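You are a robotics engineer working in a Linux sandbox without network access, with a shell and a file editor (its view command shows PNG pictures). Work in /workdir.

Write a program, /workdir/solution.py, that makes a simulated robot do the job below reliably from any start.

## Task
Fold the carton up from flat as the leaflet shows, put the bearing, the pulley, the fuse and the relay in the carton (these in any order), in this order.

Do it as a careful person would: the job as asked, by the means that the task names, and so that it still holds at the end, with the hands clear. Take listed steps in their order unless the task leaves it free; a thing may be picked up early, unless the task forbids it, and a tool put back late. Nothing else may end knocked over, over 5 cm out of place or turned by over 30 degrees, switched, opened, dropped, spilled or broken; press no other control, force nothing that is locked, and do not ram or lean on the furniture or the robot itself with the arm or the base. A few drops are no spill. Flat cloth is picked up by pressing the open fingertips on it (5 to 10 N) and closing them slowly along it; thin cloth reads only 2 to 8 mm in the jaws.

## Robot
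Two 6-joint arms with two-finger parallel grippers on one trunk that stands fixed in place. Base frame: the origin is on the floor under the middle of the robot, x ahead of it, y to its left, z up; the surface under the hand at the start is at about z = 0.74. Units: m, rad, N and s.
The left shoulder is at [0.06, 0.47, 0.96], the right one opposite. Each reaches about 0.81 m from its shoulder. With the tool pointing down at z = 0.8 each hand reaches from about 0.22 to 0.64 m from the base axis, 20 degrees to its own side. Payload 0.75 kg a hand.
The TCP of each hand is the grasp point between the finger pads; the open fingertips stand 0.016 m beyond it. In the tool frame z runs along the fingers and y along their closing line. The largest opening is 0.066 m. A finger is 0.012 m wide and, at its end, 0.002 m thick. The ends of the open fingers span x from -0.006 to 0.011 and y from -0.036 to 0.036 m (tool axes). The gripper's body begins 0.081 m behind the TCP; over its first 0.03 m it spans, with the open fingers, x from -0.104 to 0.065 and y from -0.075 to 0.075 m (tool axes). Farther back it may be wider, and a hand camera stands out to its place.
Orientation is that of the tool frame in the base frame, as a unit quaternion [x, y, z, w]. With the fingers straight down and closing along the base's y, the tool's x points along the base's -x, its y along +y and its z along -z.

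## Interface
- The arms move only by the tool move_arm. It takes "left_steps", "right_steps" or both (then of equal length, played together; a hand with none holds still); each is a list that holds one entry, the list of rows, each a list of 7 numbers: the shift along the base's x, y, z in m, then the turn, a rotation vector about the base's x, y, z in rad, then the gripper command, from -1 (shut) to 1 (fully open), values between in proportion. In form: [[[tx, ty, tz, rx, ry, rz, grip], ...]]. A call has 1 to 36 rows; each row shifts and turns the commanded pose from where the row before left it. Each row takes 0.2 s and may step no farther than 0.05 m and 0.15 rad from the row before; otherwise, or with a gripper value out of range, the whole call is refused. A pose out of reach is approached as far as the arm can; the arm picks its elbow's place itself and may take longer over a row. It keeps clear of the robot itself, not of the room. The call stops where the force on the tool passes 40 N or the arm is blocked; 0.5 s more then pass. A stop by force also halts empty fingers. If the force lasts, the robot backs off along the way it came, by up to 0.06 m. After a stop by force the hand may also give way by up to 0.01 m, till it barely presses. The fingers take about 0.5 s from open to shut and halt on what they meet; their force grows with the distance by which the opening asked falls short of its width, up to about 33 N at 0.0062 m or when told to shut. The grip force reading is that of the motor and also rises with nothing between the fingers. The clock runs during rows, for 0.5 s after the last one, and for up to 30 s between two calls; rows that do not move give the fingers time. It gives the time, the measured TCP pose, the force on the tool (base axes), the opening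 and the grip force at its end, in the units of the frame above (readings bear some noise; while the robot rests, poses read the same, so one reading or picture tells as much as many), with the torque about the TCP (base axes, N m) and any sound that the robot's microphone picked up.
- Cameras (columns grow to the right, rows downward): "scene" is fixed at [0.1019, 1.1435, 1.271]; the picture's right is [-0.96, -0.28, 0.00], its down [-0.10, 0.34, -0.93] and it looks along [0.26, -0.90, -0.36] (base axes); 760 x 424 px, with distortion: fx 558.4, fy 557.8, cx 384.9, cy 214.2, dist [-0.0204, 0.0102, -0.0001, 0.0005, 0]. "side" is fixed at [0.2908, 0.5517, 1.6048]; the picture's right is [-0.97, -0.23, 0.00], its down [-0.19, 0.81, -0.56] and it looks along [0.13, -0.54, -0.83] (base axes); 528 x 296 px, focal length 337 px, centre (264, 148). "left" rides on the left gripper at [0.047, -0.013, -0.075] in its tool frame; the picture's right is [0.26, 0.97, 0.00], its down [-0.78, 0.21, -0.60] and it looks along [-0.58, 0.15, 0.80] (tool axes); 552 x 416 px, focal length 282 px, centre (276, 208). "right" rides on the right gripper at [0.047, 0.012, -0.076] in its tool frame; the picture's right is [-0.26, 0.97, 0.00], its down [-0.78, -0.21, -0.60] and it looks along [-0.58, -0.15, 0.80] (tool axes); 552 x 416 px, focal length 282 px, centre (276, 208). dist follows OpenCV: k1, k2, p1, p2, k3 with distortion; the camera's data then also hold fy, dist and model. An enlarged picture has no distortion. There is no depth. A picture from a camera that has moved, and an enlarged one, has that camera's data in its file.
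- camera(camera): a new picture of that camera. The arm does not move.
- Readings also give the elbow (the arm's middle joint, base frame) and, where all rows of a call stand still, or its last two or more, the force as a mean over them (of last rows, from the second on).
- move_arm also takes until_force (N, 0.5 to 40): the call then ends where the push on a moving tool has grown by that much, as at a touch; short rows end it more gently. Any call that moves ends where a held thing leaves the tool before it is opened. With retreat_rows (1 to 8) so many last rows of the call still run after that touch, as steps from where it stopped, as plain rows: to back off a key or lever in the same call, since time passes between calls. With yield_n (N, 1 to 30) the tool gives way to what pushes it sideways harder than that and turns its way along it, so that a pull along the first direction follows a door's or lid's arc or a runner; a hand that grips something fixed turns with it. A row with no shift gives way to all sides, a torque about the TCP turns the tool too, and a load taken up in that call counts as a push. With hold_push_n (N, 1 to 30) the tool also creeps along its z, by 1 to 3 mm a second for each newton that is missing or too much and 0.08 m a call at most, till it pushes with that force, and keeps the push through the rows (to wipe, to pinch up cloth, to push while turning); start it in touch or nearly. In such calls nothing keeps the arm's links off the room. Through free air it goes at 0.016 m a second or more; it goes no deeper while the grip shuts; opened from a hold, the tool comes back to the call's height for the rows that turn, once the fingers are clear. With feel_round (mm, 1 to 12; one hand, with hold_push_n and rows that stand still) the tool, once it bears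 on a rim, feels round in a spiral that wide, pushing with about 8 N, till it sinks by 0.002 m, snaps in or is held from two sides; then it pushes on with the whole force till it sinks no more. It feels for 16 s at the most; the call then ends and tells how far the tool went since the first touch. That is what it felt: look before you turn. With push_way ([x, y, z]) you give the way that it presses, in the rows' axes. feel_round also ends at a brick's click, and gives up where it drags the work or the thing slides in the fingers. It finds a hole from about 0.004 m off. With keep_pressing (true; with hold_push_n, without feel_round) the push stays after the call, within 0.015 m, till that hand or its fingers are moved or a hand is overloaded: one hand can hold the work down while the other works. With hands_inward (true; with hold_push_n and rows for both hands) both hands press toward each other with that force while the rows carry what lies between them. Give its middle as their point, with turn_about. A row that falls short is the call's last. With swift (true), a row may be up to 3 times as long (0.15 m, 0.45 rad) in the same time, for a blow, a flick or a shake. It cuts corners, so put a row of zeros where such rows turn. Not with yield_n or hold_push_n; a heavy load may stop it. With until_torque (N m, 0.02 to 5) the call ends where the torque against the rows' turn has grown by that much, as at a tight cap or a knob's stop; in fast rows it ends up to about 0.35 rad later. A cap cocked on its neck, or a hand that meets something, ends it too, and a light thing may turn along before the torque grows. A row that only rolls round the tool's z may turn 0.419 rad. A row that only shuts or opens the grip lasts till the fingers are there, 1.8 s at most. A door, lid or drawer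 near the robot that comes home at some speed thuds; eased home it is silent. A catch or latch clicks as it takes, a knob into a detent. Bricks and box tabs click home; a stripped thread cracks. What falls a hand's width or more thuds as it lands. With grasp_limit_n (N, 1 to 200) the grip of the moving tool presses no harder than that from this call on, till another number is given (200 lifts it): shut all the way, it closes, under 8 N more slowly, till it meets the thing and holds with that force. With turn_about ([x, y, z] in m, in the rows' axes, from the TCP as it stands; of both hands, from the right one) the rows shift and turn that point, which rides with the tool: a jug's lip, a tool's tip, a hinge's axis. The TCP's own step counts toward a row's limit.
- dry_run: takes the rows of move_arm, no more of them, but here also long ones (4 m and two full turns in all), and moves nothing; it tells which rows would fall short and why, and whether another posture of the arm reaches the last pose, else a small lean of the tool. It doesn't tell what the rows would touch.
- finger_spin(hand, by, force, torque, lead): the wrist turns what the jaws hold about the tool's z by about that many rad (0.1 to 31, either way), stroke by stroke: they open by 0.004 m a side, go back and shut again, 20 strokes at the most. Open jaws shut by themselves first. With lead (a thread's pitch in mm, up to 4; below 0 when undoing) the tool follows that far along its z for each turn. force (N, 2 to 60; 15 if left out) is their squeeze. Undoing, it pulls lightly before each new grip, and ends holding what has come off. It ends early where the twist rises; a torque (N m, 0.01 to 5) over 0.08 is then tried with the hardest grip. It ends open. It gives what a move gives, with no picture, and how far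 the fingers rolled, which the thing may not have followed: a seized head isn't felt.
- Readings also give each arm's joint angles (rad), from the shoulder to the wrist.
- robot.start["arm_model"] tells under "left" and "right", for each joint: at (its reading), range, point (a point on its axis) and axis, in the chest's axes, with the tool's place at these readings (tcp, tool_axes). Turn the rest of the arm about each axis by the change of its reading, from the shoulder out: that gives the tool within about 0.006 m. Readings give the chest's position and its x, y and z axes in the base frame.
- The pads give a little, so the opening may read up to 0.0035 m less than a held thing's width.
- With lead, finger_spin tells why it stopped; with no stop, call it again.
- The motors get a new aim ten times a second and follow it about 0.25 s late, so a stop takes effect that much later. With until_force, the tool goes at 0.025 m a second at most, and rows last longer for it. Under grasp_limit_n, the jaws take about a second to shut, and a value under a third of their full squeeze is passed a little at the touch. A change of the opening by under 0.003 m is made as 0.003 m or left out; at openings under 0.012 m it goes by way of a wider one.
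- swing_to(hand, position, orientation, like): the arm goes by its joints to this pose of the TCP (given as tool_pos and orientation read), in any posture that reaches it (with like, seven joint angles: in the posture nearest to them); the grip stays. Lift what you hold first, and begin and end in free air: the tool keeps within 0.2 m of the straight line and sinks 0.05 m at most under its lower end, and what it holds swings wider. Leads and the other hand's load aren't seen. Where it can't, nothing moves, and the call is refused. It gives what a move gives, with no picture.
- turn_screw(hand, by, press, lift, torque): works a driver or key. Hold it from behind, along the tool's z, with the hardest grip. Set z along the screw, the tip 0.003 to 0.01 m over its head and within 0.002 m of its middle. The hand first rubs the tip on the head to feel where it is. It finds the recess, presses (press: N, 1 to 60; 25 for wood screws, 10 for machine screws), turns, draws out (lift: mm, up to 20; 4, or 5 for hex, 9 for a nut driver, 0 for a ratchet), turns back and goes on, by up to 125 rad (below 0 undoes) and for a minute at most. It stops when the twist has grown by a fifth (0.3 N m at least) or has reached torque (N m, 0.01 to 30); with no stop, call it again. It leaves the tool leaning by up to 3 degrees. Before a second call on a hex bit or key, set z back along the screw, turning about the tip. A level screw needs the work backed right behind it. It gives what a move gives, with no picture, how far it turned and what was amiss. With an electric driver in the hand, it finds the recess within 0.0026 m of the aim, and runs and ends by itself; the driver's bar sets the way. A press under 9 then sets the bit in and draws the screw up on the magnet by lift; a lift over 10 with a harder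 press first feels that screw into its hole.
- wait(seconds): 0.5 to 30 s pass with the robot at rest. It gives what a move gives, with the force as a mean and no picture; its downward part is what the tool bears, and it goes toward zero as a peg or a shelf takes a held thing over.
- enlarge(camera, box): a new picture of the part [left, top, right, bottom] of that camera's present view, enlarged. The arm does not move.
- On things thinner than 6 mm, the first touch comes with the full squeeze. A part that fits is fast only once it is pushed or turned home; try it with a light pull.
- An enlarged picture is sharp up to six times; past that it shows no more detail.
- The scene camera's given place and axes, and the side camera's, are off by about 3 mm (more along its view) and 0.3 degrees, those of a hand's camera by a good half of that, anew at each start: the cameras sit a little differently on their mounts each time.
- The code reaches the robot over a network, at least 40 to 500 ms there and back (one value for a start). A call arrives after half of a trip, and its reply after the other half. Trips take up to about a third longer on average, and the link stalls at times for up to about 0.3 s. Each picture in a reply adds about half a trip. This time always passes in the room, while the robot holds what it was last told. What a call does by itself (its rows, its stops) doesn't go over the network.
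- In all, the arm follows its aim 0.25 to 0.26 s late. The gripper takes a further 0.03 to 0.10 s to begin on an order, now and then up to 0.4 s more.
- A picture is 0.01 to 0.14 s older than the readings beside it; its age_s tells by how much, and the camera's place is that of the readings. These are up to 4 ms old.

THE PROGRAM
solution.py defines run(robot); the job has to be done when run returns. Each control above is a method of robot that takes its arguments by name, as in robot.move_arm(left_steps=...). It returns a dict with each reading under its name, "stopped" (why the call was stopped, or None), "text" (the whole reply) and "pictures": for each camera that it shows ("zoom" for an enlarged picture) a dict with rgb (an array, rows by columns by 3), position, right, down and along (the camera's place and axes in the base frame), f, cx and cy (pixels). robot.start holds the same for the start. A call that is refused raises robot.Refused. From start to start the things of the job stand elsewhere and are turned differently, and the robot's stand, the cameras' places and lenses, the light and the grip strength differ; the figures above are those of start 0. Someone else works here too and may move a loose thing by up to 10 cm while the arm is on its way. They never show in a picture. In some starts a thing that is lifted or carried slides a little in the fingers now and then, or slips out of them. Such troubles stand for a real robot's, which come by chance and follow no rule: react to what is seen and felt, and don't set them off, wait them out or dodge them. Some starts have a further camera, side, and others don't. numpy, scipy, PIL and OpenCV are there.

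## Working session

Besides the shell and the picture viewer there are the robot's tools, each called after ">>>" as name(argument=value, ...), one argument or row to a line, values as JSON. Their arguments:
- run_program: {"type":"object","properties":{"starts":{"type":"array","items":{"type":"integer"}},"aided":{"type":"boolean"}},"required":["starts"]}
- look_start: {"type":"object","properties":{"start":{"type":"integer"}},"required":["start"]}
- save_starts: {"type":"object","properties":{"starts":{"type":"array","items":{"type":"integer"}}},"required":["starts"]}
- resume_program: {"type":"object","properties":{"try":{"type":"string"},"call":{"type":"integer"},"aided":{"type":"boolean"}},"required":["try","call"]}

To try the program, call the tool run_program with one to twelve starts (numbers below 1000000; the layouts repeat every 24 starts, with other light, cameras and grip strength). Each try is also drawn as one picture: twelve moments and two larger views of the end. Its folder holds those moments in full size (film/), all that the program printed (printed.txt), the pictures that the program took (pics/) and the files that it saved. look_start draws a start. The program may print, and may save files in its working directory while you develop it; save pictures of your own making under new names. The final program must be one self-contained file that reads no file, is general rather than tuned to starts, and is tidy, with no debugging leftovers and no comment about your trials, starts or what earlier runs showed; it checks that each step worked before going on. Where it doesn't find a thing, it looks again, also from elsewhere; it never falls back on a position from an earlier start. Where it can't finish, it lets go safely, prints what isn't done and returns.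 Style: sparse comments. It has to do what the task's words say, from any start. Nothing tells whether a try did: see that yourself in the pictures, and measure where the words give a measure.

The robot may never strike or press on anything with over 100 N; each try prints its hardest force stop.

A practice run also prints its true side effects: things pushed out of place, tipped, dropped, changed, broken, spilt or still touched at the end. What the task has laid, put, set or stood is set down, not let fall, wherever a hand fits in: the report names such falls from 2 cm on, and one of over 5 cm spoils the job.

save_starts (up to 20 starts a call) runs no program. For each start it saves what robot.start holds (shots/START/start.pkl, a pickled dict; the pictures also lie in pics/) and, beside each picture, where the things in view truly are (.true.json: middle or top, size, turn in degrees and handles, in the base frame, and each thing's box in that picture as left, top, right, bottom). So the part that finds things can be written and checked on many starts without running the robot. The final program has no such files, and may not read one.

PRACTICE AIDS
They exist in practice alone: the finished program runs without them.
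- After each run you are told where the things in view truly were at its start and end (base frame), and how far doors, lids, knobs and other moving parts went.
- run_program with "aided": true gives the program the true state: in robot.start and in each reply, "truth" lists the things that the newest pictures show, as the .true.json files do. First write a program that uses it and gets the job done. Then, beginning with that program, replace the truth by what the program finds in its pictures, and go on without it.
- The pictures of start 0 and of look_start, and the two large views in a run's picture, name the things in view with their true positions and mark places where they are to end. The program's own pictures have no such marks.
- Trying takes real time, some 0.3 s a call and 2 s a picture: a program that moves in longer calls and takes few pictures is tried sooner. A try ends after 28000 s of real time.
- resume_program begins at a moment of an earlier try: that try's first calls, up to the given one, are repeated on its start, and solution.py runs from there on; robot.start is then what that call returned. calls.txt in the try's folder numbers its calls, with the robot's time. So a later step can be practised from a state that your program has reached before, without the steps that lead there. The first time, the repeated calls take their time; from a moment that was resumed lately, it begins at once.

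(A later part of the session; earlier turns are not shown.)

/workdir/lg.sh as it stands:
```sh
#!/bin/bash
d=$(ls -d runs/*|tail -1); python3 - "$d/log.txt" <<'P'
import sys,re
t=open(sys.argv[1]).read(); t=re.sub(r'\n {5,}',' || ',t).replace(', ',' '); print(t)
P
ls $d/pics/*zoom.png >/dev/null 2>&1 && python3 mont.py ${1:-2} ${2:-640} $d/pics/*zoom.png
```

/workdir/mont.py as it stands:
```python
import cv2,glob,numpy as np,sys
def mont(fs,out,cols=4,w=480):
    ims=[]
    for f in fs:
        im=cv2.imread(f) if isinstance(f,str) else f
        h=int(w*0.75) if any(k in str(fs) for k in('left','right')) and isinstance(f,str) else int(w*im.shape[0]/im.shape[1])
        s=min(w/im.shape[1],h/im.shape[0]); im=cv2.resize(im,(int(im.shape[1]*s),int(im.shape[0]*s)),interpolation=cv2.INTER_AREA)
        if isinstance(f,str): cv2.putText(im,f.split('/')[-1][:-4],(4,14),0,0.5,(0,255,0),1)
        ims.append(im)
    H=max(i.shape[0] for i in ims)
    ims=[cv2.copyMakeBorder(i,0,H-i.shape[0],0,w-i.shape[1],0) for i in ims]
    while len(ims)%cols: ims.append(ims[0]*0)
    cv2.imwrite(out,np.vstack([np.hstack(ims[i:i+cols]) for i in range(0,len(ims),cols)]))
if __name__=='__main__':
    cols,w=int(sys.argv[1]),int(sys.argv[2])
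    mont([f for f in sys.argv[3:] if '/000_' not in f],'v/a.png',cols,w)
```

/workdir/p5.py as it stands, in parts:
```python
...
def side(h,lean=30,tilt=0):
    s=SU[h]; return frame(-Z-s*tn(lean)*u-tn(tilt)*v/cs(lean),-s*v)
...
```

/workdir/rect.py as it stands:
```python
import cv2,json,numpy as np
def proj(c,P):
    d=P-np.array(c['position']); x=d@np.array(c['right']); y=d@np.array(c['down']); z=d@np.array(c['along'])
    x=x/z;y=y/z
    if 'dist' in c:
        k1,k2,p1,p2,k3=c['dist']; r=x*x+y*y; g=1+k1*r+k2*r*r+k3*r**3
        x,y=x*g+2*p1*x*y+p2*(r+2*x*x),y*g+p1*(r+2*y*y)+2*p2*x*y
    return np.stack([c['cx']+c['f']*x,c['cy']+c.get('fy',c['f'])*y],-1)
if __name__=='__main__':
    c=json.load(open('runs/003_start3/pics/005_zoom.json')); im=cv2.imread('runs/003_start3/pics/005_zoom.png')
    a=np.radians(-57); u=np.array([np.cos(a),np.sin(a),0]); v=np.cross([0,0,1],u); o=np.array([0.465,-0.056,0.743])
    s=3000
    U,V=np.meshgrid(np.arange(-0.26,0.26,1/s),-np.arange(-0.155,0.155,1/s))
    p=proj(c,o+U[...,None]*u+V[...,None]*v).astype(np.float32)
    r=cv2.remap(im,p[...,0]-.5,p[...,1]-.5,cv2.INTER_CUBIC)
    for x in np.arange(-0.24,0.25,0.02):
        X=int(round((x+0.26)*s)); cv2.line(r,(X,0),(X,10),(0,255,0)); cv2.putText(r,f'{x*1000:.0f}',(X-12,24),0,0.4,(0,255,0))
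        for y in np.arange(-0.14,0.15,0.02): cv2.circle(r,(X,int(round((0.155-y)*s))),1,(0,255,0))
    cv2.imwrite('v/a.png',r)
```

```bash
cd /workdir && ./lg.sh 2 500 | cut -c1-200 | sed 's/[lr]be=[89]. [lr]fe=[89]. //g' | grep -v '^flap\|^touch\|^under\|^up\|^raise\|^wall\|^flat\|^30\|^60 . err'
```

```text
60 in [87.1 1.1 15.5] out [118.8 1.0 16.6] 31.7 0.9 [-6.3 -6.4 3.2] bw=86 fw=86 riw=54 row=90 rwt=98 c=[402 7 741] -83 0
squeeze in [107.2 3.0 18.5] out [116.6 3.0 17.4] 9.5 31.9 [4.8 3.5 4.8] bw=85 fw=86 riw=110 row=90 rwt=70 c=[403 8 741] -83 0
  TXT heard: click click
in-4 in [108.4 3.4 16.5] out [117.0 3.3 17.3] 8.6 31.8 [-12.1 -14.6 12.3] bw=85 fw=86 riw=100 row=90 rwt=81 c=[404 8 741] -83 0
more in [108.1 4.4 15.9] out [117.7 4.4 17.3] 9.7 31.8 [-11.3 -16.4 10.8] bw=85 fw=86 riw=98 row=90 rwt=82 c=[404 8 741] -82 0
open in [87.6 -0.7 11.9] out [119.8 -0.6 16.8] 32.5 0.0 [4.9 5.8 -4.2] bw=87 fw=87 riw=97 row=90 rwt=82 c=[404 8 741] -82 0
back in [88.7 1.7 13.9] out [121.2 1.6 14.2] 32.5 0.0 [8.9 10.3 -5.2] bw=87 fw=88 riw=97 row=90 rwt=82 c=[404 8 741] -82 0
press aim [111 0 55] at [114 -4 57] [-7 -8 27] [] bw=88 fw=88 riw=97 row=90 rwt=82 c=[404 9 741] -82 0
press aim [111 0 55] at [114 -3 57] [-17 -17 29] [] bw=88 fw=88 riw=97 row=90 rwt=82 c=[404 9 741] -82 0
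rel aim [111 0 90] at [112 0 86] [0 1 -5] [] bw=88 fw=88 riw=97 row=90 rwt=82 c=[404 9 741] -82 0
hold r err [1.3 -0.4 -0.0] F [8 8 2] || bw=88 fw=88 riw=97 row=90 rwt=82 c=[399 12 741] -82 0
reach 0.516
STOP stopped in row 17 (left hand): the force on the tool passed its limit at 40 N (the reading
push aim [-238 0 0] at [-223 -5 4] [-2 2 2] [4] bw=88 fw=88 riw=97 row=90 rwt=82 c=[400 4 742] -82 0
off aim [-258 0 38] at [-256 4 42] [0 -1 3] [9] bw=88 fw=88 riw=97 row=90 rwt=82 c=[400 3 741] -82 0
60 in [-78.2 0.9 31.8] out [-109.1 1.5 31.9] 30.9 0.6 [-7.8 5.5 13.6] bw=91 fw=90 lbe=86 lfe=76 riw=97 row=90 rwt=82 c=[406 -1 741] -83 0
squeeze in [-96.1 -1.5 25.5] out [-96.1 -1.5 25.5] 0.0 24.4 [6.3 -7.9 -1.9] bw=91 fw=90 lbe=94 lfe=76 riw=97 row=90 rwt=82 c=[406 -1 741] -83 0
in-4 in [-103.0 -0.3 18.5] out [-103.0 -0.3 18.5] 0.0 24.9 [-8.1 7.9 1.6] bw=91 fw=90 lbe=87 lfe=76 riw=97 row=90 rwt=82 c=[408 -1 741] -84 0
in-8 in [-103.1 0.7 18.6] out [-103.1 0.7 18.6] 0.0 25.8 [-8.2 8.8 2.2] bw=91 fw=90 lbe=84 lfe=76 riw=97 row=90 rwt=82 c=[408 -1 741] -84 0
in-12 in [-102.8 0.9 18.9] out [-102.8 0.9 18.9] 0.0 25.2 [-8.0 8.1 2.5] bw=91 fw=90 lbe=84 lfe=76 riw=97 row=90 rwt=82 c=[408 -1 741] -84 0
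in-16 in [-103.0 1.2 19.1] out [-103.0 1.2 19.1] 0.0 25.0 [-8.8 9.7 2.1] bw=91 fw=90 lbe=84 lfe=76 riw=97 row=90 rwt=82 c=[408 -1 741] -84 0
more in [-102.8 1.0 19.0] out [-102.8 1.0 19.0] 0.0 25.3 [-9.3 9.8 2.5] bw=91 fw=90 lbe=84 lfe=76 riw=97 row=90 rwt=82 c=[408 -1 741] -84 0
open in [-86.6 1.1 16.7] out [-118.8 1.6 23.9] 33.0 0.1 [0.3 -0.6 1.0] bw=91 fw=90 lbe=84 lfe=72 riw=97 row=90 rwt=82 c=[408 -1 741] -84 0
back in [-84.9 3.1 24.8] out [-117.6 3.7 20.5] 33.0 0.1 [8.6 -8.2 -4.4] bw=91 fw=90 lbe=84 lfe=64 riw=97 row=90 rwt=82 c=[408 -1 741] -84 0
press aim [-111 0 55] at [-116 -3 49] [1 0 4] [14] bw=91 fw=90 lbe=84 lfe=64 riw=97 row=90 rwt=82 c=[408 -1 741] -84 0
press aim [-111 0 55] at [-118 -4 48] [6 -5 1] [14] bw=91 fw=90 lbe=84 lfe=64 riw=97 row=90 rwt=82 c=[408 0 741] -84 0
rel aim [-111 0 90] at [-112 0 90] [1 0 -5] [15] bw=91 fw=90 lbe=84 lfe=64 riw=97 row=90 rwt=82 c=[408 0 741] -84 0
```

```bash
cd /workdir
grep -l hold_push *.py; grep -n 'hold_push\|until_force' e*.py t*.py lib0.py | cut -c1-200 | head; grep '^touch' runs/039_start4/log.txt; cat fit0.py | head -70; cat t1.py | head -60
```

```text
touch right [38.7, 2.3, 4.0] [-7.8, -8.6, 8.1]
touch right [38.1, 3.8, 3.7] [-1.9, -2.2, 10.5]
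touch left [-239.4, 2.1, 2.6] [-4.8, 3.5, 3.2]
touch left [-239.5, 2.7, 2.3] [0.0, 3.0, 13.1]
import cv2,json,pickle,numpy as np,sys
from scipy.spatial.transform import Rotation as Rot
from scipy.optimize import least_squares
from scipy.ndimage import map_coordinates as mc
from rect import proj
Q=np.array([(0,133.8),(114.7,133.8),(114.7,131.8),(162,129),(186.5,116.5),(186.5,83),(182,78.5),(176,78.5),(176,73),(238,70.3),(238,54),(241,53),(241,27),(238,26),(238,0)])/1000
half=np.vstack([Q,Q[::-1][1:]*[1,-1]]); OUT=np.vstack([half,half[::-1][1:-1]*[-1,1]])
SL=[np.array([(109.1,24.5),(113.3,24.5),(113.3,55.7),(109.1,55.7)])/1000*[a,b] for a in(1,-1) for b in(1,-1)]
def samples(d=0.004):
    P=[];N=[]
    for k,poly in enumerate([OUT]+SL):
        A=np.sum(poly[:,0]*np.roll(poly[:,1],-1)-poly[:,1]*np.roll(poly[:,0],-1))
        for a,b in zip(poly,np.roll(poly,-1,0)):
            L=np.linalg.norm(b-a)
            if L<0.004: continue
            t=(b-a)/L; n=np.array([t[1],-t[0]])*np.sign(A)*(1 if k==0 else -1)
            m=max(1,int(L/d))
            for s in (np.arange(m)+.5)/m: P.append(a+s*(b-a)); N.append(n)
    return np.array(P),np.array(N)
SP,SN=samples()
def fitcam(c,o,u,v,iters=(40,30,20,12,8,5,3,3)):
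    im=c['rgb'].astype(np.float32); g=cv2.GaussianBlur(im,(0,0),0.7)
    card=np.clip(g[...,0]-g[...,2]-5,0,60)/60
    dark=cv2.dilate(cv2.morphologyEx(((g.max(2)<70)&(g[...,2]<g[...,0]+6)).astype(np.uint8),cv2.MORPH_OPEN,np.ones((9,9))),np.ones((9,9)))>0
    W=o+SP[:,:1]*u+SP[:,1:]*v; Wn=SN[:,:1]*u+SN[:,1:]*v
    R0=np.column_stack([c['right'],c['down'],c['along']]); p0=np.array(c['position'])
    def cam(x):
        R=Rot.from_rotvec(x[3:]).as_matrix()@R0
        return dict(c,position=p0+x[:3],right=R[:,0],down=R[:,1],along=R[:,2])
    x=np.zeros(6)
    for rng in iters:
        cc=cam(x); p=proj(cc,W); q=proj(cc,W+1e-3*np.cross([0,0,1],Wn))-p; n=np.stack([q[:,1],-q[:,0]],1); n/=np.linalg.norm(n,axis=1,keepdims=True)
        n*=np.sign(np.sum(n*(proj(cc,W+1e-3*Wn)-p),1))[:,None]
        s=np.arange(-rng,rng+.01,0.25); S=p[:,None]+s[None,:,None]*n[:,None]-0.5
        f=lambda I,d: mc(I,[S[...,1]+d*n[:,1:],S[...,0]+d*n[:,:1]],order=1,cval=np.nan)
        R_=g[...,0]
        G=np.nan_to_num((f(R_,-1)-f(R_,1))/100*f(card,-2.5)*(1-f(dark.astype(np.float32),0)))
        k=G.argmax(1); w=G.max(1); ok=(w>0.2)&(k>0)&(k<len(s)-1)&((W-cc['position'])@cc['along']>0.03)
        tgt=p+s[k][:,None]*n
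        r=least_squares(lambda x:np.r_[np.sum((proj(cam(x),W[ok])-tgt[ok])*n[ok],1),x[:3]/0.02,x[3:]/0.1],x,loss='cauchy',f_scale=max(0.5,rng/5)); x=r.x
    return x,cam(x),ok.sum(),np.median(np.abs(r.fun))
if __name__=='__main__':
    recs=pickle.load(open('runs/004_start4/recs.pkl','rb'))
    a=np.radians(-88); u=np.array([np.cos(a),np.sin(a),0]); v=np.cross([0,0,1],u); o=np.array([0.412,-0.015,0.743])
    ims=[]
    for h,r,l in recs:
        c=r['pictures'][h]; x,cc,n,e=fitcam(c,o,u,v)
        tcp=np.array(l[h+'_tool_pos']); Rt=Rot.from_quat(l[h+'_orientation']).as_matrix()
        t2=cc['position']+Rot.from_rotvec(x[3:]).apply(tcp-c['position'])
        print(h,n,round(e,2),'dtcp',((t2-tcp)*1000).round(1),'rot',np.degrees(x[3:]).round(1),'q',np.round(l[h+'_joint angles'],2))
        im=c['rgb'][...,::-1].copy()
        for p in proj(cc,o+SP[:,:1]*u+SP[:,1:]*v):
            if abs(p).max()<2000: cv2.circle(im,tuple(int(t) for t in p),1,(0,0,255))
        ims.append(im)
    from mont import mont; mont(ims,'v/a.png',4,400)
from fit0 import *; from kin0 import *
recs=pickle.load(open('runs/004_start4/recs.pkl','rb')); st=pickle.load(open('shots/4/start.pkl','rb'))
a=np.radians(-88); u=np.array([np.cos(a),np.sin(a),0]); v=np.cross([0,0,1],u); o=np.array([0.412,-0.015,0.743])
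np.set_printoptions(suppress=True,linewidth=150)
for H in('left','right'):
    arm=Arm(st,H); A=[];B=[]
    for h,r,l in recs:
        if h!=H or l[h+'_opening']<0.01: continue
        c=r['pictures'][h]; x,cc,n,e=fitcam(c,o,u,v)
        tcp=np.array(l[h+'_tool_pos']); Rt=Rot.from_quat(l[h+'_orientation']).as_matrix()
        t2=cc['position']+Rot.from_rotvec(x[3:]).apply(tcp-c['position'])
        q=np.array(l[h+'_joint angles'])[[0,1,3,4,5,6]]; p,R,J,_=arm.fk(q)
        print('fk err',((p-tcp)*1000).round(1),np.degrees(Rot.from_matrix(R@Rt.T).as_rotvec()).round(2),'dq',np.degrees(np.linalg.solve(J,np.r_[t2-tcp,x[3:]])).round(2),'cam',(Rt.T@(c['position']-tcp)).round(4))
        Z=np.zeros((3,3))
        A.append(np.hstack([J,np.block([[Rt,Z],[Z,Rt]])])); B.append(np.r_[t2-tcp,x[3:]])
    W=np.tile([1000]*3+[200]*3,len(A)); A=np.vstack(A)*W[:,None]; B=np.concatenate(B)*W
    for nm,pri in(('joints',[.05]*6+[.002]*3+[.004]*3),('j+tool',[.05]*6+[.02]*3+[.1]*3)):
        x=np.linalg.lstsq(np.vstack([A,np.diag(1/np.array(pri))]),np.r_[B,np.zeros(12)],rcond=None)[0]
        print(nm,np.degrees(x[:6]).round(2),(x[6:9]*1000).round(1),np.degrees(x[9:]).round(2)); print(((B-A@x).reshape(-1,6)*[1,1,1,.286,.286,.286]).round(1))
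```

```bash
cd /workdir && python3 - <<'P'
import json,glob
for s in range(24):
    T={}
    for f in glob.glob(f'shots/{s}/pics/*.true.json'):
        d=json.load(open(f)); d=d if isinstance(d,list) else d.get('things',d)
        for t in d: T[t['name']]=t
    if s==0: print([n for n in T]); print(T['bearing'])
    def f(n):
        t=T.get(n); return '%s(%d,%d,%d)'%(n[0],t['centre'][0]*1000,t['centre'][1]*1000,t['yaw']) if t else '-'
    print(s,*[f(n) for n in('carton','bearing','pulley','fuse','relay')],'side' if glob.glob(f'shots/{s}/pics/*side.png') else '')
P
python3 mont.py 4 480 shots/{0,1,2,3,5,6,7,8,9,10,11,12}/pics/000_scene.png
```

```text
['carton', 'bearing', 'carton inside', 'pulley', 'fuse', 'relay', 'carton left outer wall', 'carton left wall top', 'carton left front ear', 'carton left inner wall', 'carton right front ear', 'carton left back ear', 'carton front wall', 'carton right outer wall', 'carton right wall top', 'carton right inner wall']
{'name': 'bearing', 'centre': [0.432, 0.333, 0.75], 'size': [0.047, 0.047, 0.021], 'yaw': 131.0, 'tilt': 0, 'foot_top_z': [0.74, 0.761], 'box': [369, 154, 407, 184]}
0 c(379,28,-77) b(432,333,131) p(650,175,73) f(265,-358,30) r(457,-311,-82) side
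1 c(515,-8,-92) b(648,268,8) p(471,318,171) f(408,-442,-135) r(593,-323,159) side
2 c(488,25,-107) b(484,424,-37) p(416,273,101) f(407,-311,73) r(567,-322,-113) side
3 c(465,-56,-57) b(389,422,-73) p(404,302,175) f(515,-346,-17) r(548,-439,-1) side
4 c(412,-15,-88) b(458,274,107) p(488,381,166) f(283,-354,149) r(627,-362,27) side
5 c(460,31,-97) b(559,384,68) p(340,299,-3) f(496,-313,-29) r(734,-326,86) side
6 c(473,42,-106) b(630,310,70) p(530,348,-167) f(344,-254,-55) r(433,-323,77) side
7 c(424,-59,86) b(265,394,-20) p(443,343,-75) f(557,-304,-150) r(277,-263,-42) side
8 c(444,73,90) b(476,395,97) p(643,161,-118) f(393,-399,-10) r(546,-268,-18) side
9 c(457,55,105) b(325,465,128) p(439,418,60) f(346,-430,-28) r(585,-326,-21) side
10 c(411,-12,-109) b(311,418,-43) p(347,306,-117) f(392,-296,-19) r(589,-386,122) side
11 c(491,-47,97) b(455,407,85) p(501,310,110) f(485,-372,13) r(371,-320,-169) side
12 c(468,51,79) b(398,307,19) p(521,330,36) f(457,-393,30) r(584,-355,-92) side
13 c(489,0,-98) b(470,335,-13) p(365,371,-135) f(446,-340,72) r(439,-469,-129) side
14 c(358,2,-83) b(275,403,-161) p(426,307,19) f(378,-387,106) r(332,-285,-116) side
15 c(499,77,75) b(620,459,-21) p(442,319,-48) f(479,-253,83) r(698,-187,-131) side
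16 c(431,100,-120) b(498,453,-119) p(584,335,-167) f(329,-322,123) r(521,-263,-21) side
17 c(406,70,112) b(605,306,21) p(417,356,-20) f(333,-316,-131) r(449,-280,-161) side
18 c(452,69,-90) b(371,340,-65) p(547,337,0) f(352,-235,-25) r(453,-266,180) side
19 c(363,-2,-58) b(414,478,-147) p(295,298,-58) f(586,-299,-26) r(422,-449,-137) side
20 c(480,51,-119) b(575,407,-175) p(386,297,13) f(602,-366,-69) r(377,-419,149) side
21 c(356,2,58) b(260,397,109) p(345,313,-39) f(264,-280,-62) r(624,-345,-46) side
22 c(387,41,-87) b(319,310,-17) p(310,403,-13) f(399,-374,105) r(625,-201,36) side
23 c(465,88,-101) b(316,353,84) p(542,345,-56) f(462,-309,44) r(592,-282,54) sideTraceback (most recent call last):
  File "/workdir/mont.py", line 16, in <module>
    mont([f for f in sys.argv[3:] if '/000_' not in f],'v/a.png',cols,w)
    ~~~~^^^^^^^^^^^^^^^^^^^^^^^^^^^^^^^^^^^^^^^^^^^^^^^^^^^^^^^^^^^^^^^^
  File "/workdir/mont.py", line 10, in mont
    H=max(i.shape[0] for i in ims)
ValueError: max() iterable argument is empty
```

View /workdir/v/a.png

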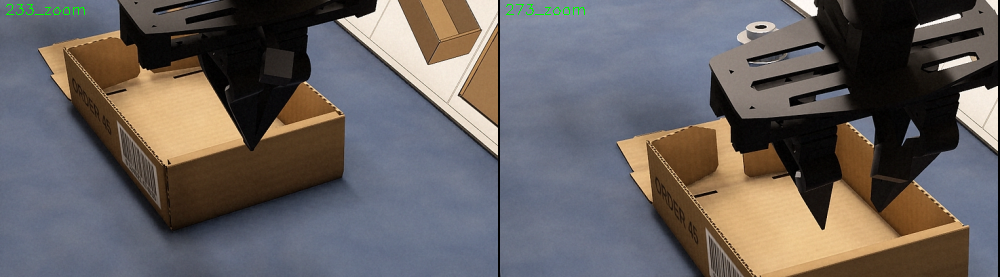

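```bash
cd /workdir && python3 - <<'P'
import cv2,numpy as np
ims=[cv2.resize(cv2.imread(f'shots/{s}/pics/000_side.png'),(400,224),interpolation=cv2.INTER_AREA) for s in (1,3,7,10,14,15,16,17,19,20,21,22)]
cv2.imwrite('v/a.png',np.vstack([np.hstack(ims[i:i+4]) for i in (0,4,8)]))
ims=[cv2.resize(cv2.imread(f'shots/{s}/pics/000_scene.png'),(400,224),interpolation=cv2.INTER_AREA) for s in (1,3,7,10,14,15,16,17,19,20,21,22)]
cv2.imwrite('v/b.png',np.vstack([np.hstack(ims[i:i+4]) for i in (0,4,8)]))
P
```

```text
(no output)
```

View /workdir/v/a.png

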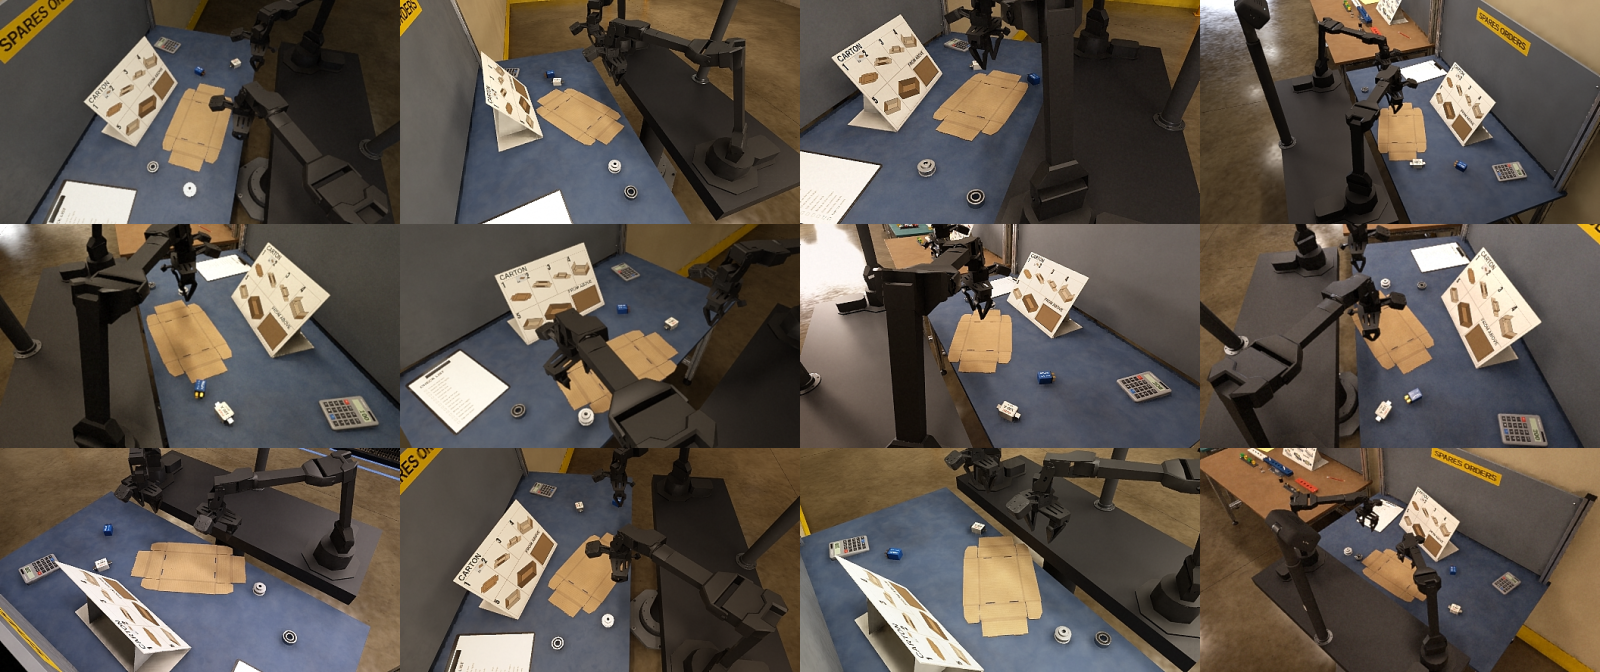

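View /workdir/v/b.png

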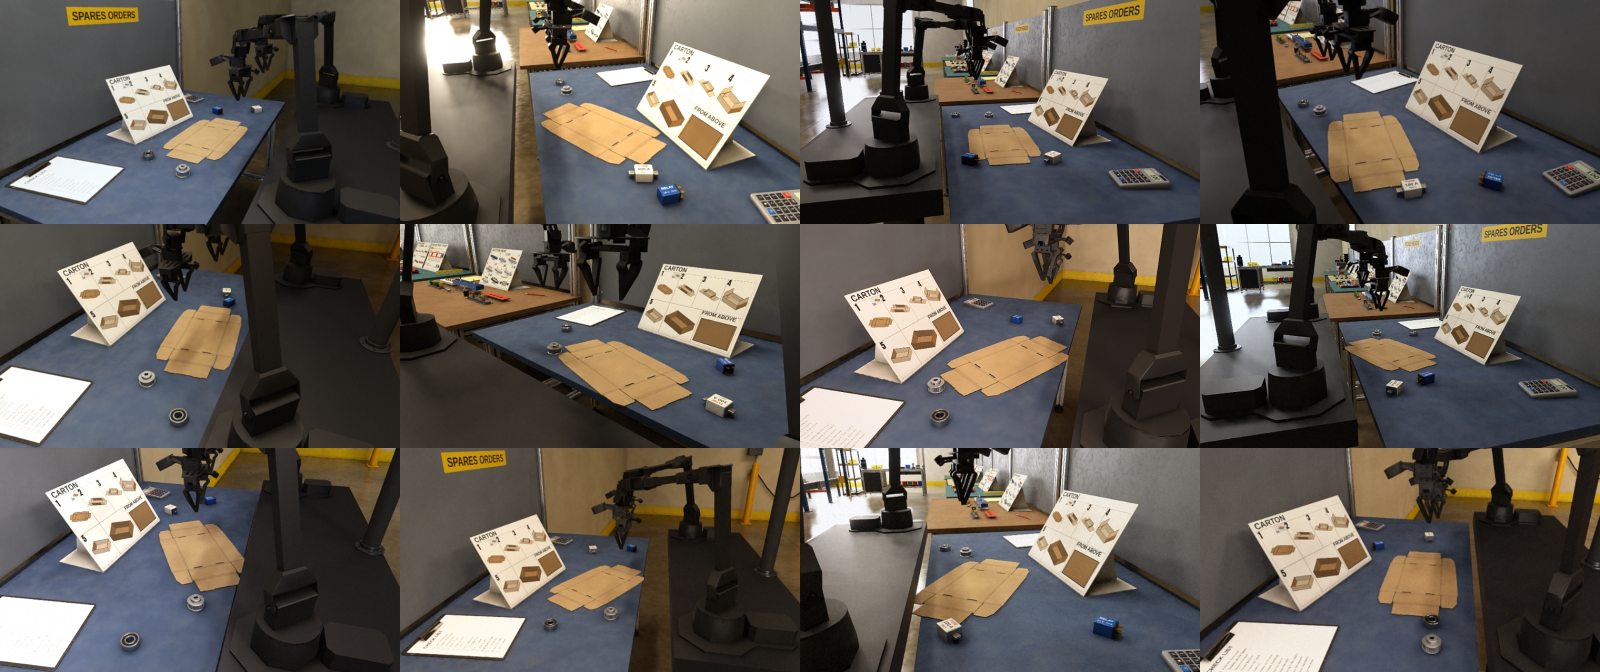

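```bash
cd /workdir && cat rect.py | head -20; python3 - <<'P'
import pickle,cv2,numpy as np
from rect import proj
ims=[]
for s in range(24):
    st=pickle.load(open(f'shots/{s}/start.pkl','rb'))
    c=st['pictures']['scene']
    X,Y=np.meshgrid(np.arange(.80,.12,-.003),np.arange(.42,-.42,-.003),indexing='ij')
    p=proj(c,np.stack([X,Y,0*X+.74],-1).reshape(-1,3)).reshape(*X.shape,2).astype(np.float32)
    im=cv2.remap(c['rgb'][...,::-1],p[...,0],p[...,1],cv2.INTER_LINEAR).copy()
    for x in(.2,.3,.4,.5,.6,.7): cv2.line(im,(0,int((.8-x)/.003)),(279,int((.8-x)/.003)),(0,255,0) if x in(.3,.6) else (90,90,90),1)
    cv2.putText(im,str(s),(3,15),0,.6,(0,255,255),2); ims.append(im)
cv2.imwrite('v/a.png',np.vstack([np.hstack(ims[i:i+6]) for i in range(0,24,6)]))
P
```

```text
import cv2,json,numpy as np
def proj(c,P):
    d=P-np.array(c['position']); x=d@np.array(c['right']); y=d@np.array(c['down']); z=d@np.array(c['along'])
    x=x/z;y=y/z
    if 'dist' in c:
        k1,k2,p1,p2,k3=c['dist']; r=x*x+y*y; g=1+k1*r+k2*r*r+k3*r**3
        x,y=x*g+2*p1*x*y+p2*(r+2*x*x),y*g+p1*(r+2*y*y)+2*p2*x*y
    return np.stack([c['cx']+c['f']*x,c['cy']+c.get('fy',c['f'])*y],-1)
if __name__=='__main__':
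    c=json.load(open('runs/003_start3/pics/005_zoom.json')); im=cv2.imread('runs/003_start3/pics/005_zoom.png')
    a=np.radians(-57); u=np.array([np.cos(a),np.sin(a),0]); v=np.cross([0,0,1],u); o=np.array([0.465,-0.056,0.743])
    s=3000
    U,V=np.meshgrid(np.arange(-0.26,0.26,1/s),-np.arange(-0.155,0.155,1/s))
    p=proj(c,o+U[...,None]*u+V[...,None]*v).astype(np.float32)
    r=cv2.remap(im,p[...,0]-.5,p[...,1]-.5,cv2.INTER_CUBIC)
    for x in np.arange(-0.24,0.25,0.02):
        X=int(round((x+0.26)*s)); cv2.line(r,(X,0),(X,10),(0,255,0)); cv2.putText(r,f'{x*1000:.0f}',(X-12,24),0,0.4,(0,255,0))
        for y in np.arange(-0.14,0.15,0.02): cv2.circle(r,(X,int(round((0.155-y)*s))),1,(0,255,0))
    cv2.imwrite('v/a.png',r)
```

View /workdir/v/a.png

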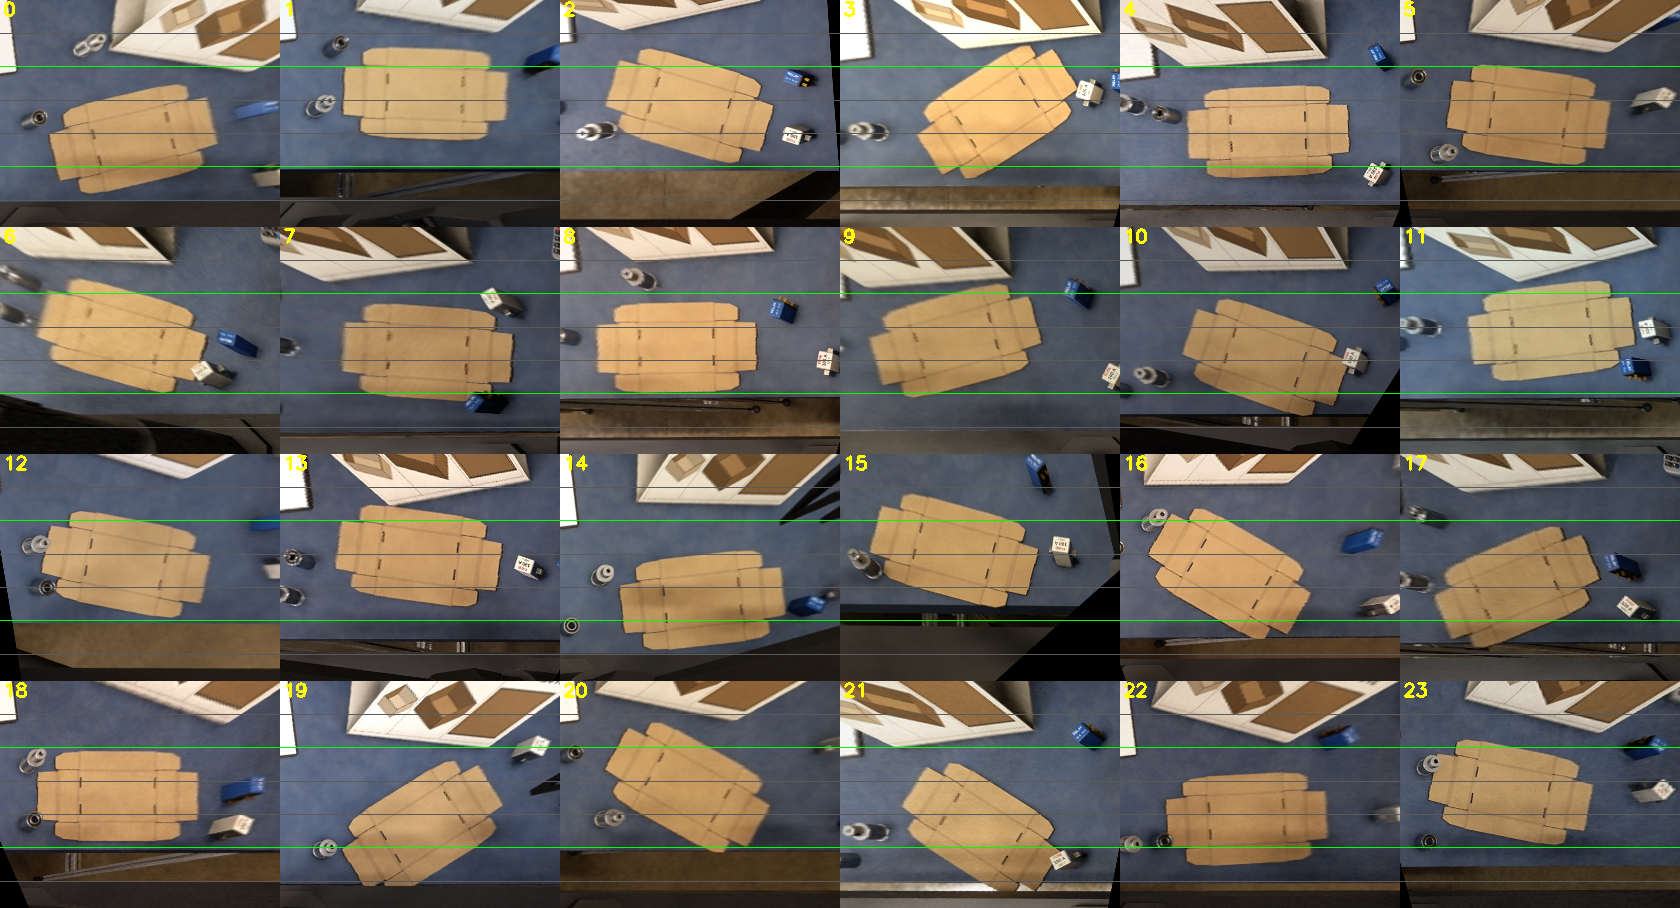

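```bash
cd /workdir
python3 - <<'P'
import pickle,cv2,numpy as np
ims=[]
for s,h in((3,'left'),(3,'right'),(7,'right'),(16,'left'),(15,'right'),(21,'left')):
    st=pickle.load(open(f'shots/{s}/start.pkl','rb')); ims.append(st['pictures'][h]['rgb'][...,::-1])
cv2.imwrite('v/a.png',np.vstack([np.hstack(ims[:3]),np.hstack(ims[3:])]))
print(st['pictures'][h].keys(), st['pictures']['scene'].keys())
print([(round(pickle.load(open(f'shots/{s}/start.pkl','rb'))['pictures']['left']['f']),pickle.load(open(f'shots/{s}/start.pkl','rb'))['pictures']['left']['rgb'].shape[:2]) for s in range(0,24,3)])
P
```

```text
dict_keys(['position', 'right', 'down', 'along', 'f', 'cx', 'cy', 'age_s', 'rgb']) dict_keys(['position', 'right', 'down', 'along', 'f', 'cx', 'cy', 'fy', 'dist', 'model', 'age_s', 'rgb'])
[(282, (416, 552)), (282, (416, 552)), (282, (416, 552)), (282, (416, 552)), (282, (416, 552)), (282, (416, 552)), (282, (416, 552)), (282, (416, 552))]
```

View /workdir/v/a.png

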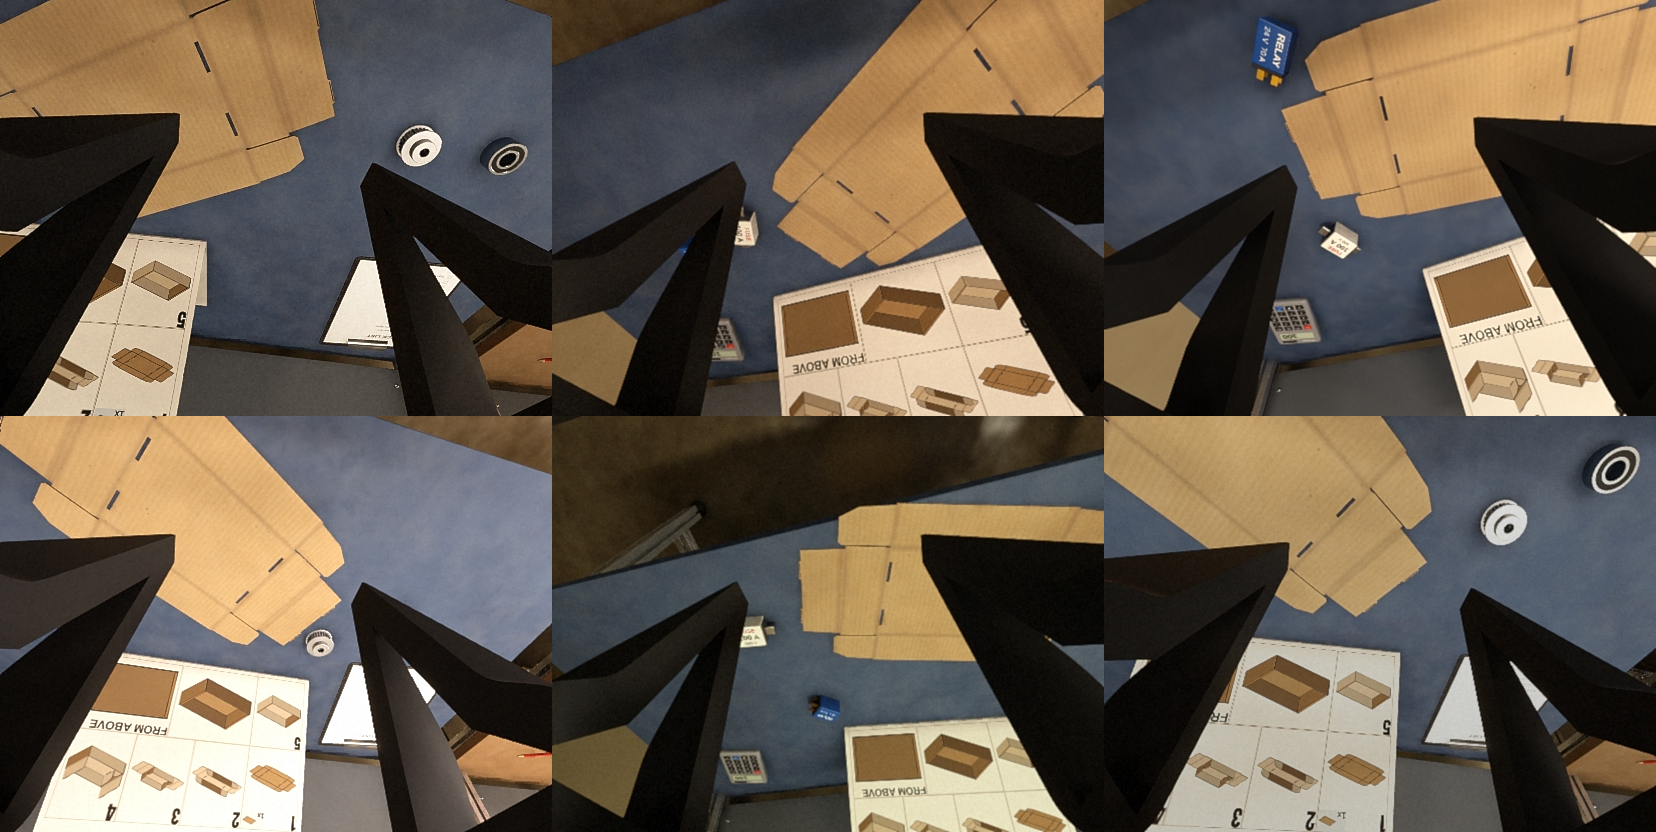

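```bash
cd /workdir && cat > s1.py <<'P'
import pickle,cv2,numpy as np,json,glob
from rect import proj
from fit0 import OUT
for s in range(24):
    st=pickle.load(open(f'shots/{s}/start.pkl','rb'))
    T=[t for t in json.load(open(f'shots/{s}/pics/000_scene.true.json')) if t['name']=='carton'][0] if 1 else 0
    a=np.radians(T['yaw']); u=np.array([np.cos(a),np.sin(a),0]); v=np.cross([0,0,1],u); o=np.array([*T['centre'][:2],.743])
    row=[]
    for n in('scene','left','right'):
        c=st['pictures'][n]; g=cv2.GaussianBlur(c['rgb'].astype(np.float32),(0,0),1.2)
        def m(k):
            M=np.zeros(g.shape[:2],np.uint8); cv2.fillPoly(M,[proj(c,o+OUT[:,:1]*k[0]*u+OUT[:,1:]*k[1]*v).astype(np.int32)],1); return M>0
        k=(g[...,0]-g[...,2])/(g[...,0]+g[...,2]+10); br=g.max(2)
        i=m((.8,.7))&(br>60); t=m((1.35,1.5))&~m((1.2,1.3))&(k<np.median(k[i])-.17)&(br>40)&(br<190)
        row.append('%4.2f %3d|%5.2f %5.2f %3d'%(np.median(k[i]),np.median(br[i]),*np.percentile(k[t],[30,70]),np.median(br[t])))
        if n!='scene': row[-1]+='|%3d %4.2f'%(np.percentile(br[300:,70:130] if n=='left' else br[300:,420:480],90),np.median(k[300:,70:130] if n=='left' else k[300:,420:480]))
    print('%2d'%s,'  '.join(row))
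P
python3 s1.py
```

```text
Traceback (most recent call last):
  File "/workdir/s1.py", line 6, in <module>
    T=[t for t in json.load(open(f'shots/{s}/pics/000_scene.true.json')) if t['name']=='carton'][0] if 1 else 0
                                                                            ~^^^^^^^^
TypeError: string indices must be integers, not 'str'
```

```bash
cd /workdir && python3 -c "
import json; d=json.load(open('shots/0/pics/000_scene.true.json')); print(d.keys())" ; sed -i "s/true.json')) if/true.json'))['things'] if/" s1.py && python3 s1.py
```

```text
dict_keys(['time_s', 'things'])
 0 0.29 194|-0.14 -0.12 101  0.26 232|-0.14 -0.13 145|254 0.00  0.27 198|-0.16 -0.15 107|232 0.02
 1 0.25 208|-0.16 -0.14 115  0.29 196|-0.12 -0.10 106|225 0.07  0.33 194|-0.09 -0.07  89|229 0.12
 2 0.29 219|-0.11 -0.10 120  0.31 178|-0.09 -0.07  98|219 0.11  0.25 193|-0.18 -0.16  98|230 0.04
 3 0.33 246|-0.10 -0.08 118  0.34 170|-0.10 -0.08  93|218 0.12  0.35 187|-0.10 -0.07  76|235 0.14
 4 0.28 208|-0.13 -0.12 111  0.26 186|-0.14 -0.12 123|225 0.05  0.26 204|-0.16 -0.15 114|238 0.05
 5 0.33 174|-0.12 -0.10  89  0.32 180|-0.10 -0.08  91|224 0.09  0.33 175|-0.11 -0.10  84|223 0.10
 6 0.30 215|-0.10 -0.08 106  0.33 188|-0.07 -0.06  84|217 0.13  0.31 190|-0.11 -0.09  83|230 0.09
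 7 0.30 175|-0.13 -0.11  84  0.33 188|-0.11 -0.09 100|227 0.11  0.33 207|-0.13 -0.11  95|251 0.10
 8 0.32 224|-0.06 -0.05 114  0.33 219|-0.05 -0.03 116|229 0.11  0.35 224|-0.04 -0.03  99|245 0.12
 9 0.31 186|-0.11 -0.08  92  0.31 192|-0.08 -0.07 105|223 0.08  0.32 224|-0.07 -0.05 101|254 0.07
10 0.31 166|-0.12 -0.10  79  0.32 199|-0.10 -0.08 103|236 0.10  0.33 169|-0.12 -0.11  81|210 0.09
11 0.21 192|-0.20 -0.18 114  0.26 191|-0.15 -0.13 120|225 0.06  0.23 190|-0.19 -0.17 100|227 0.03
12 0.26 193|-0.16 -0.14 110  0.26 206|-0.15 -0.13 118|250 0.02  0.27 227|-0.13 -0.12 129|254 0.03
13 0.31 199|-0.13 -0.12  97  0.30 183|-0.13 -0.12  98|230 0.08  0.33 210|-0.10 -0.08  84|254 0.08
14 0.33 175|-0.13 -0.10 102  0.36 176|-0.07 -0.06  99|220 0.13  0.34 153|-0.14 -0.12  78|220 0.09
15 0.32 193|-0.11 -0.10  96  0.31 200|-0.12 -0.10 109|250 0.08  0.33 192|-0.10 -0.09  94|231 0.10
16 0.32 210|-0.09 -0.08 108  0.30 228|-0.09 -0.07 129|254 0.05  0.28 234|-0.11 -0.10 114|254 0.05
17 0.31 167|-0.14 -0.12  87  0.32 200|-0.12 -0.10 110|254 0.08  0.31 170|-0.15 -0.13  82|220 0.08
18 0.31 203|-0.12 -0.10 106  0.27 165|-0.16 -0.13 104|216 0.04  0.30 166|-0.15 -0.14  77|229 0.06
19 0.28 184|-0.17 -0.15 107  0.29 219|-0.13 -0.12 127|250 0.06  0.28 197|-0.15 -0.14 105|237 0.04
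20 0.33 194|-0.09 -0.08  96  0.30 171|-0.12 -0.10  94|213 0.08  0.33 202|-0.09 -0.08  88|247 0.15
21 0.29 194|-0.11  0.05 109  0.29 181|-0.11 -0.09  99|194 0.05  0.30 221|-0.10 -0.09 121|254 0.02
22 0.34 171|-0.13 -0.11  82  0.32 197|-0.12 -0.10 111|254 0.05  0.36 180|-0.10 -0.09  82|242 0.11
23 0.29 178|-0.16 -0.14  94  0.27 187|-0.15 -0.13 110|242 0.04  0.28 190|-0.15 -0.14 102|234 0.06
```

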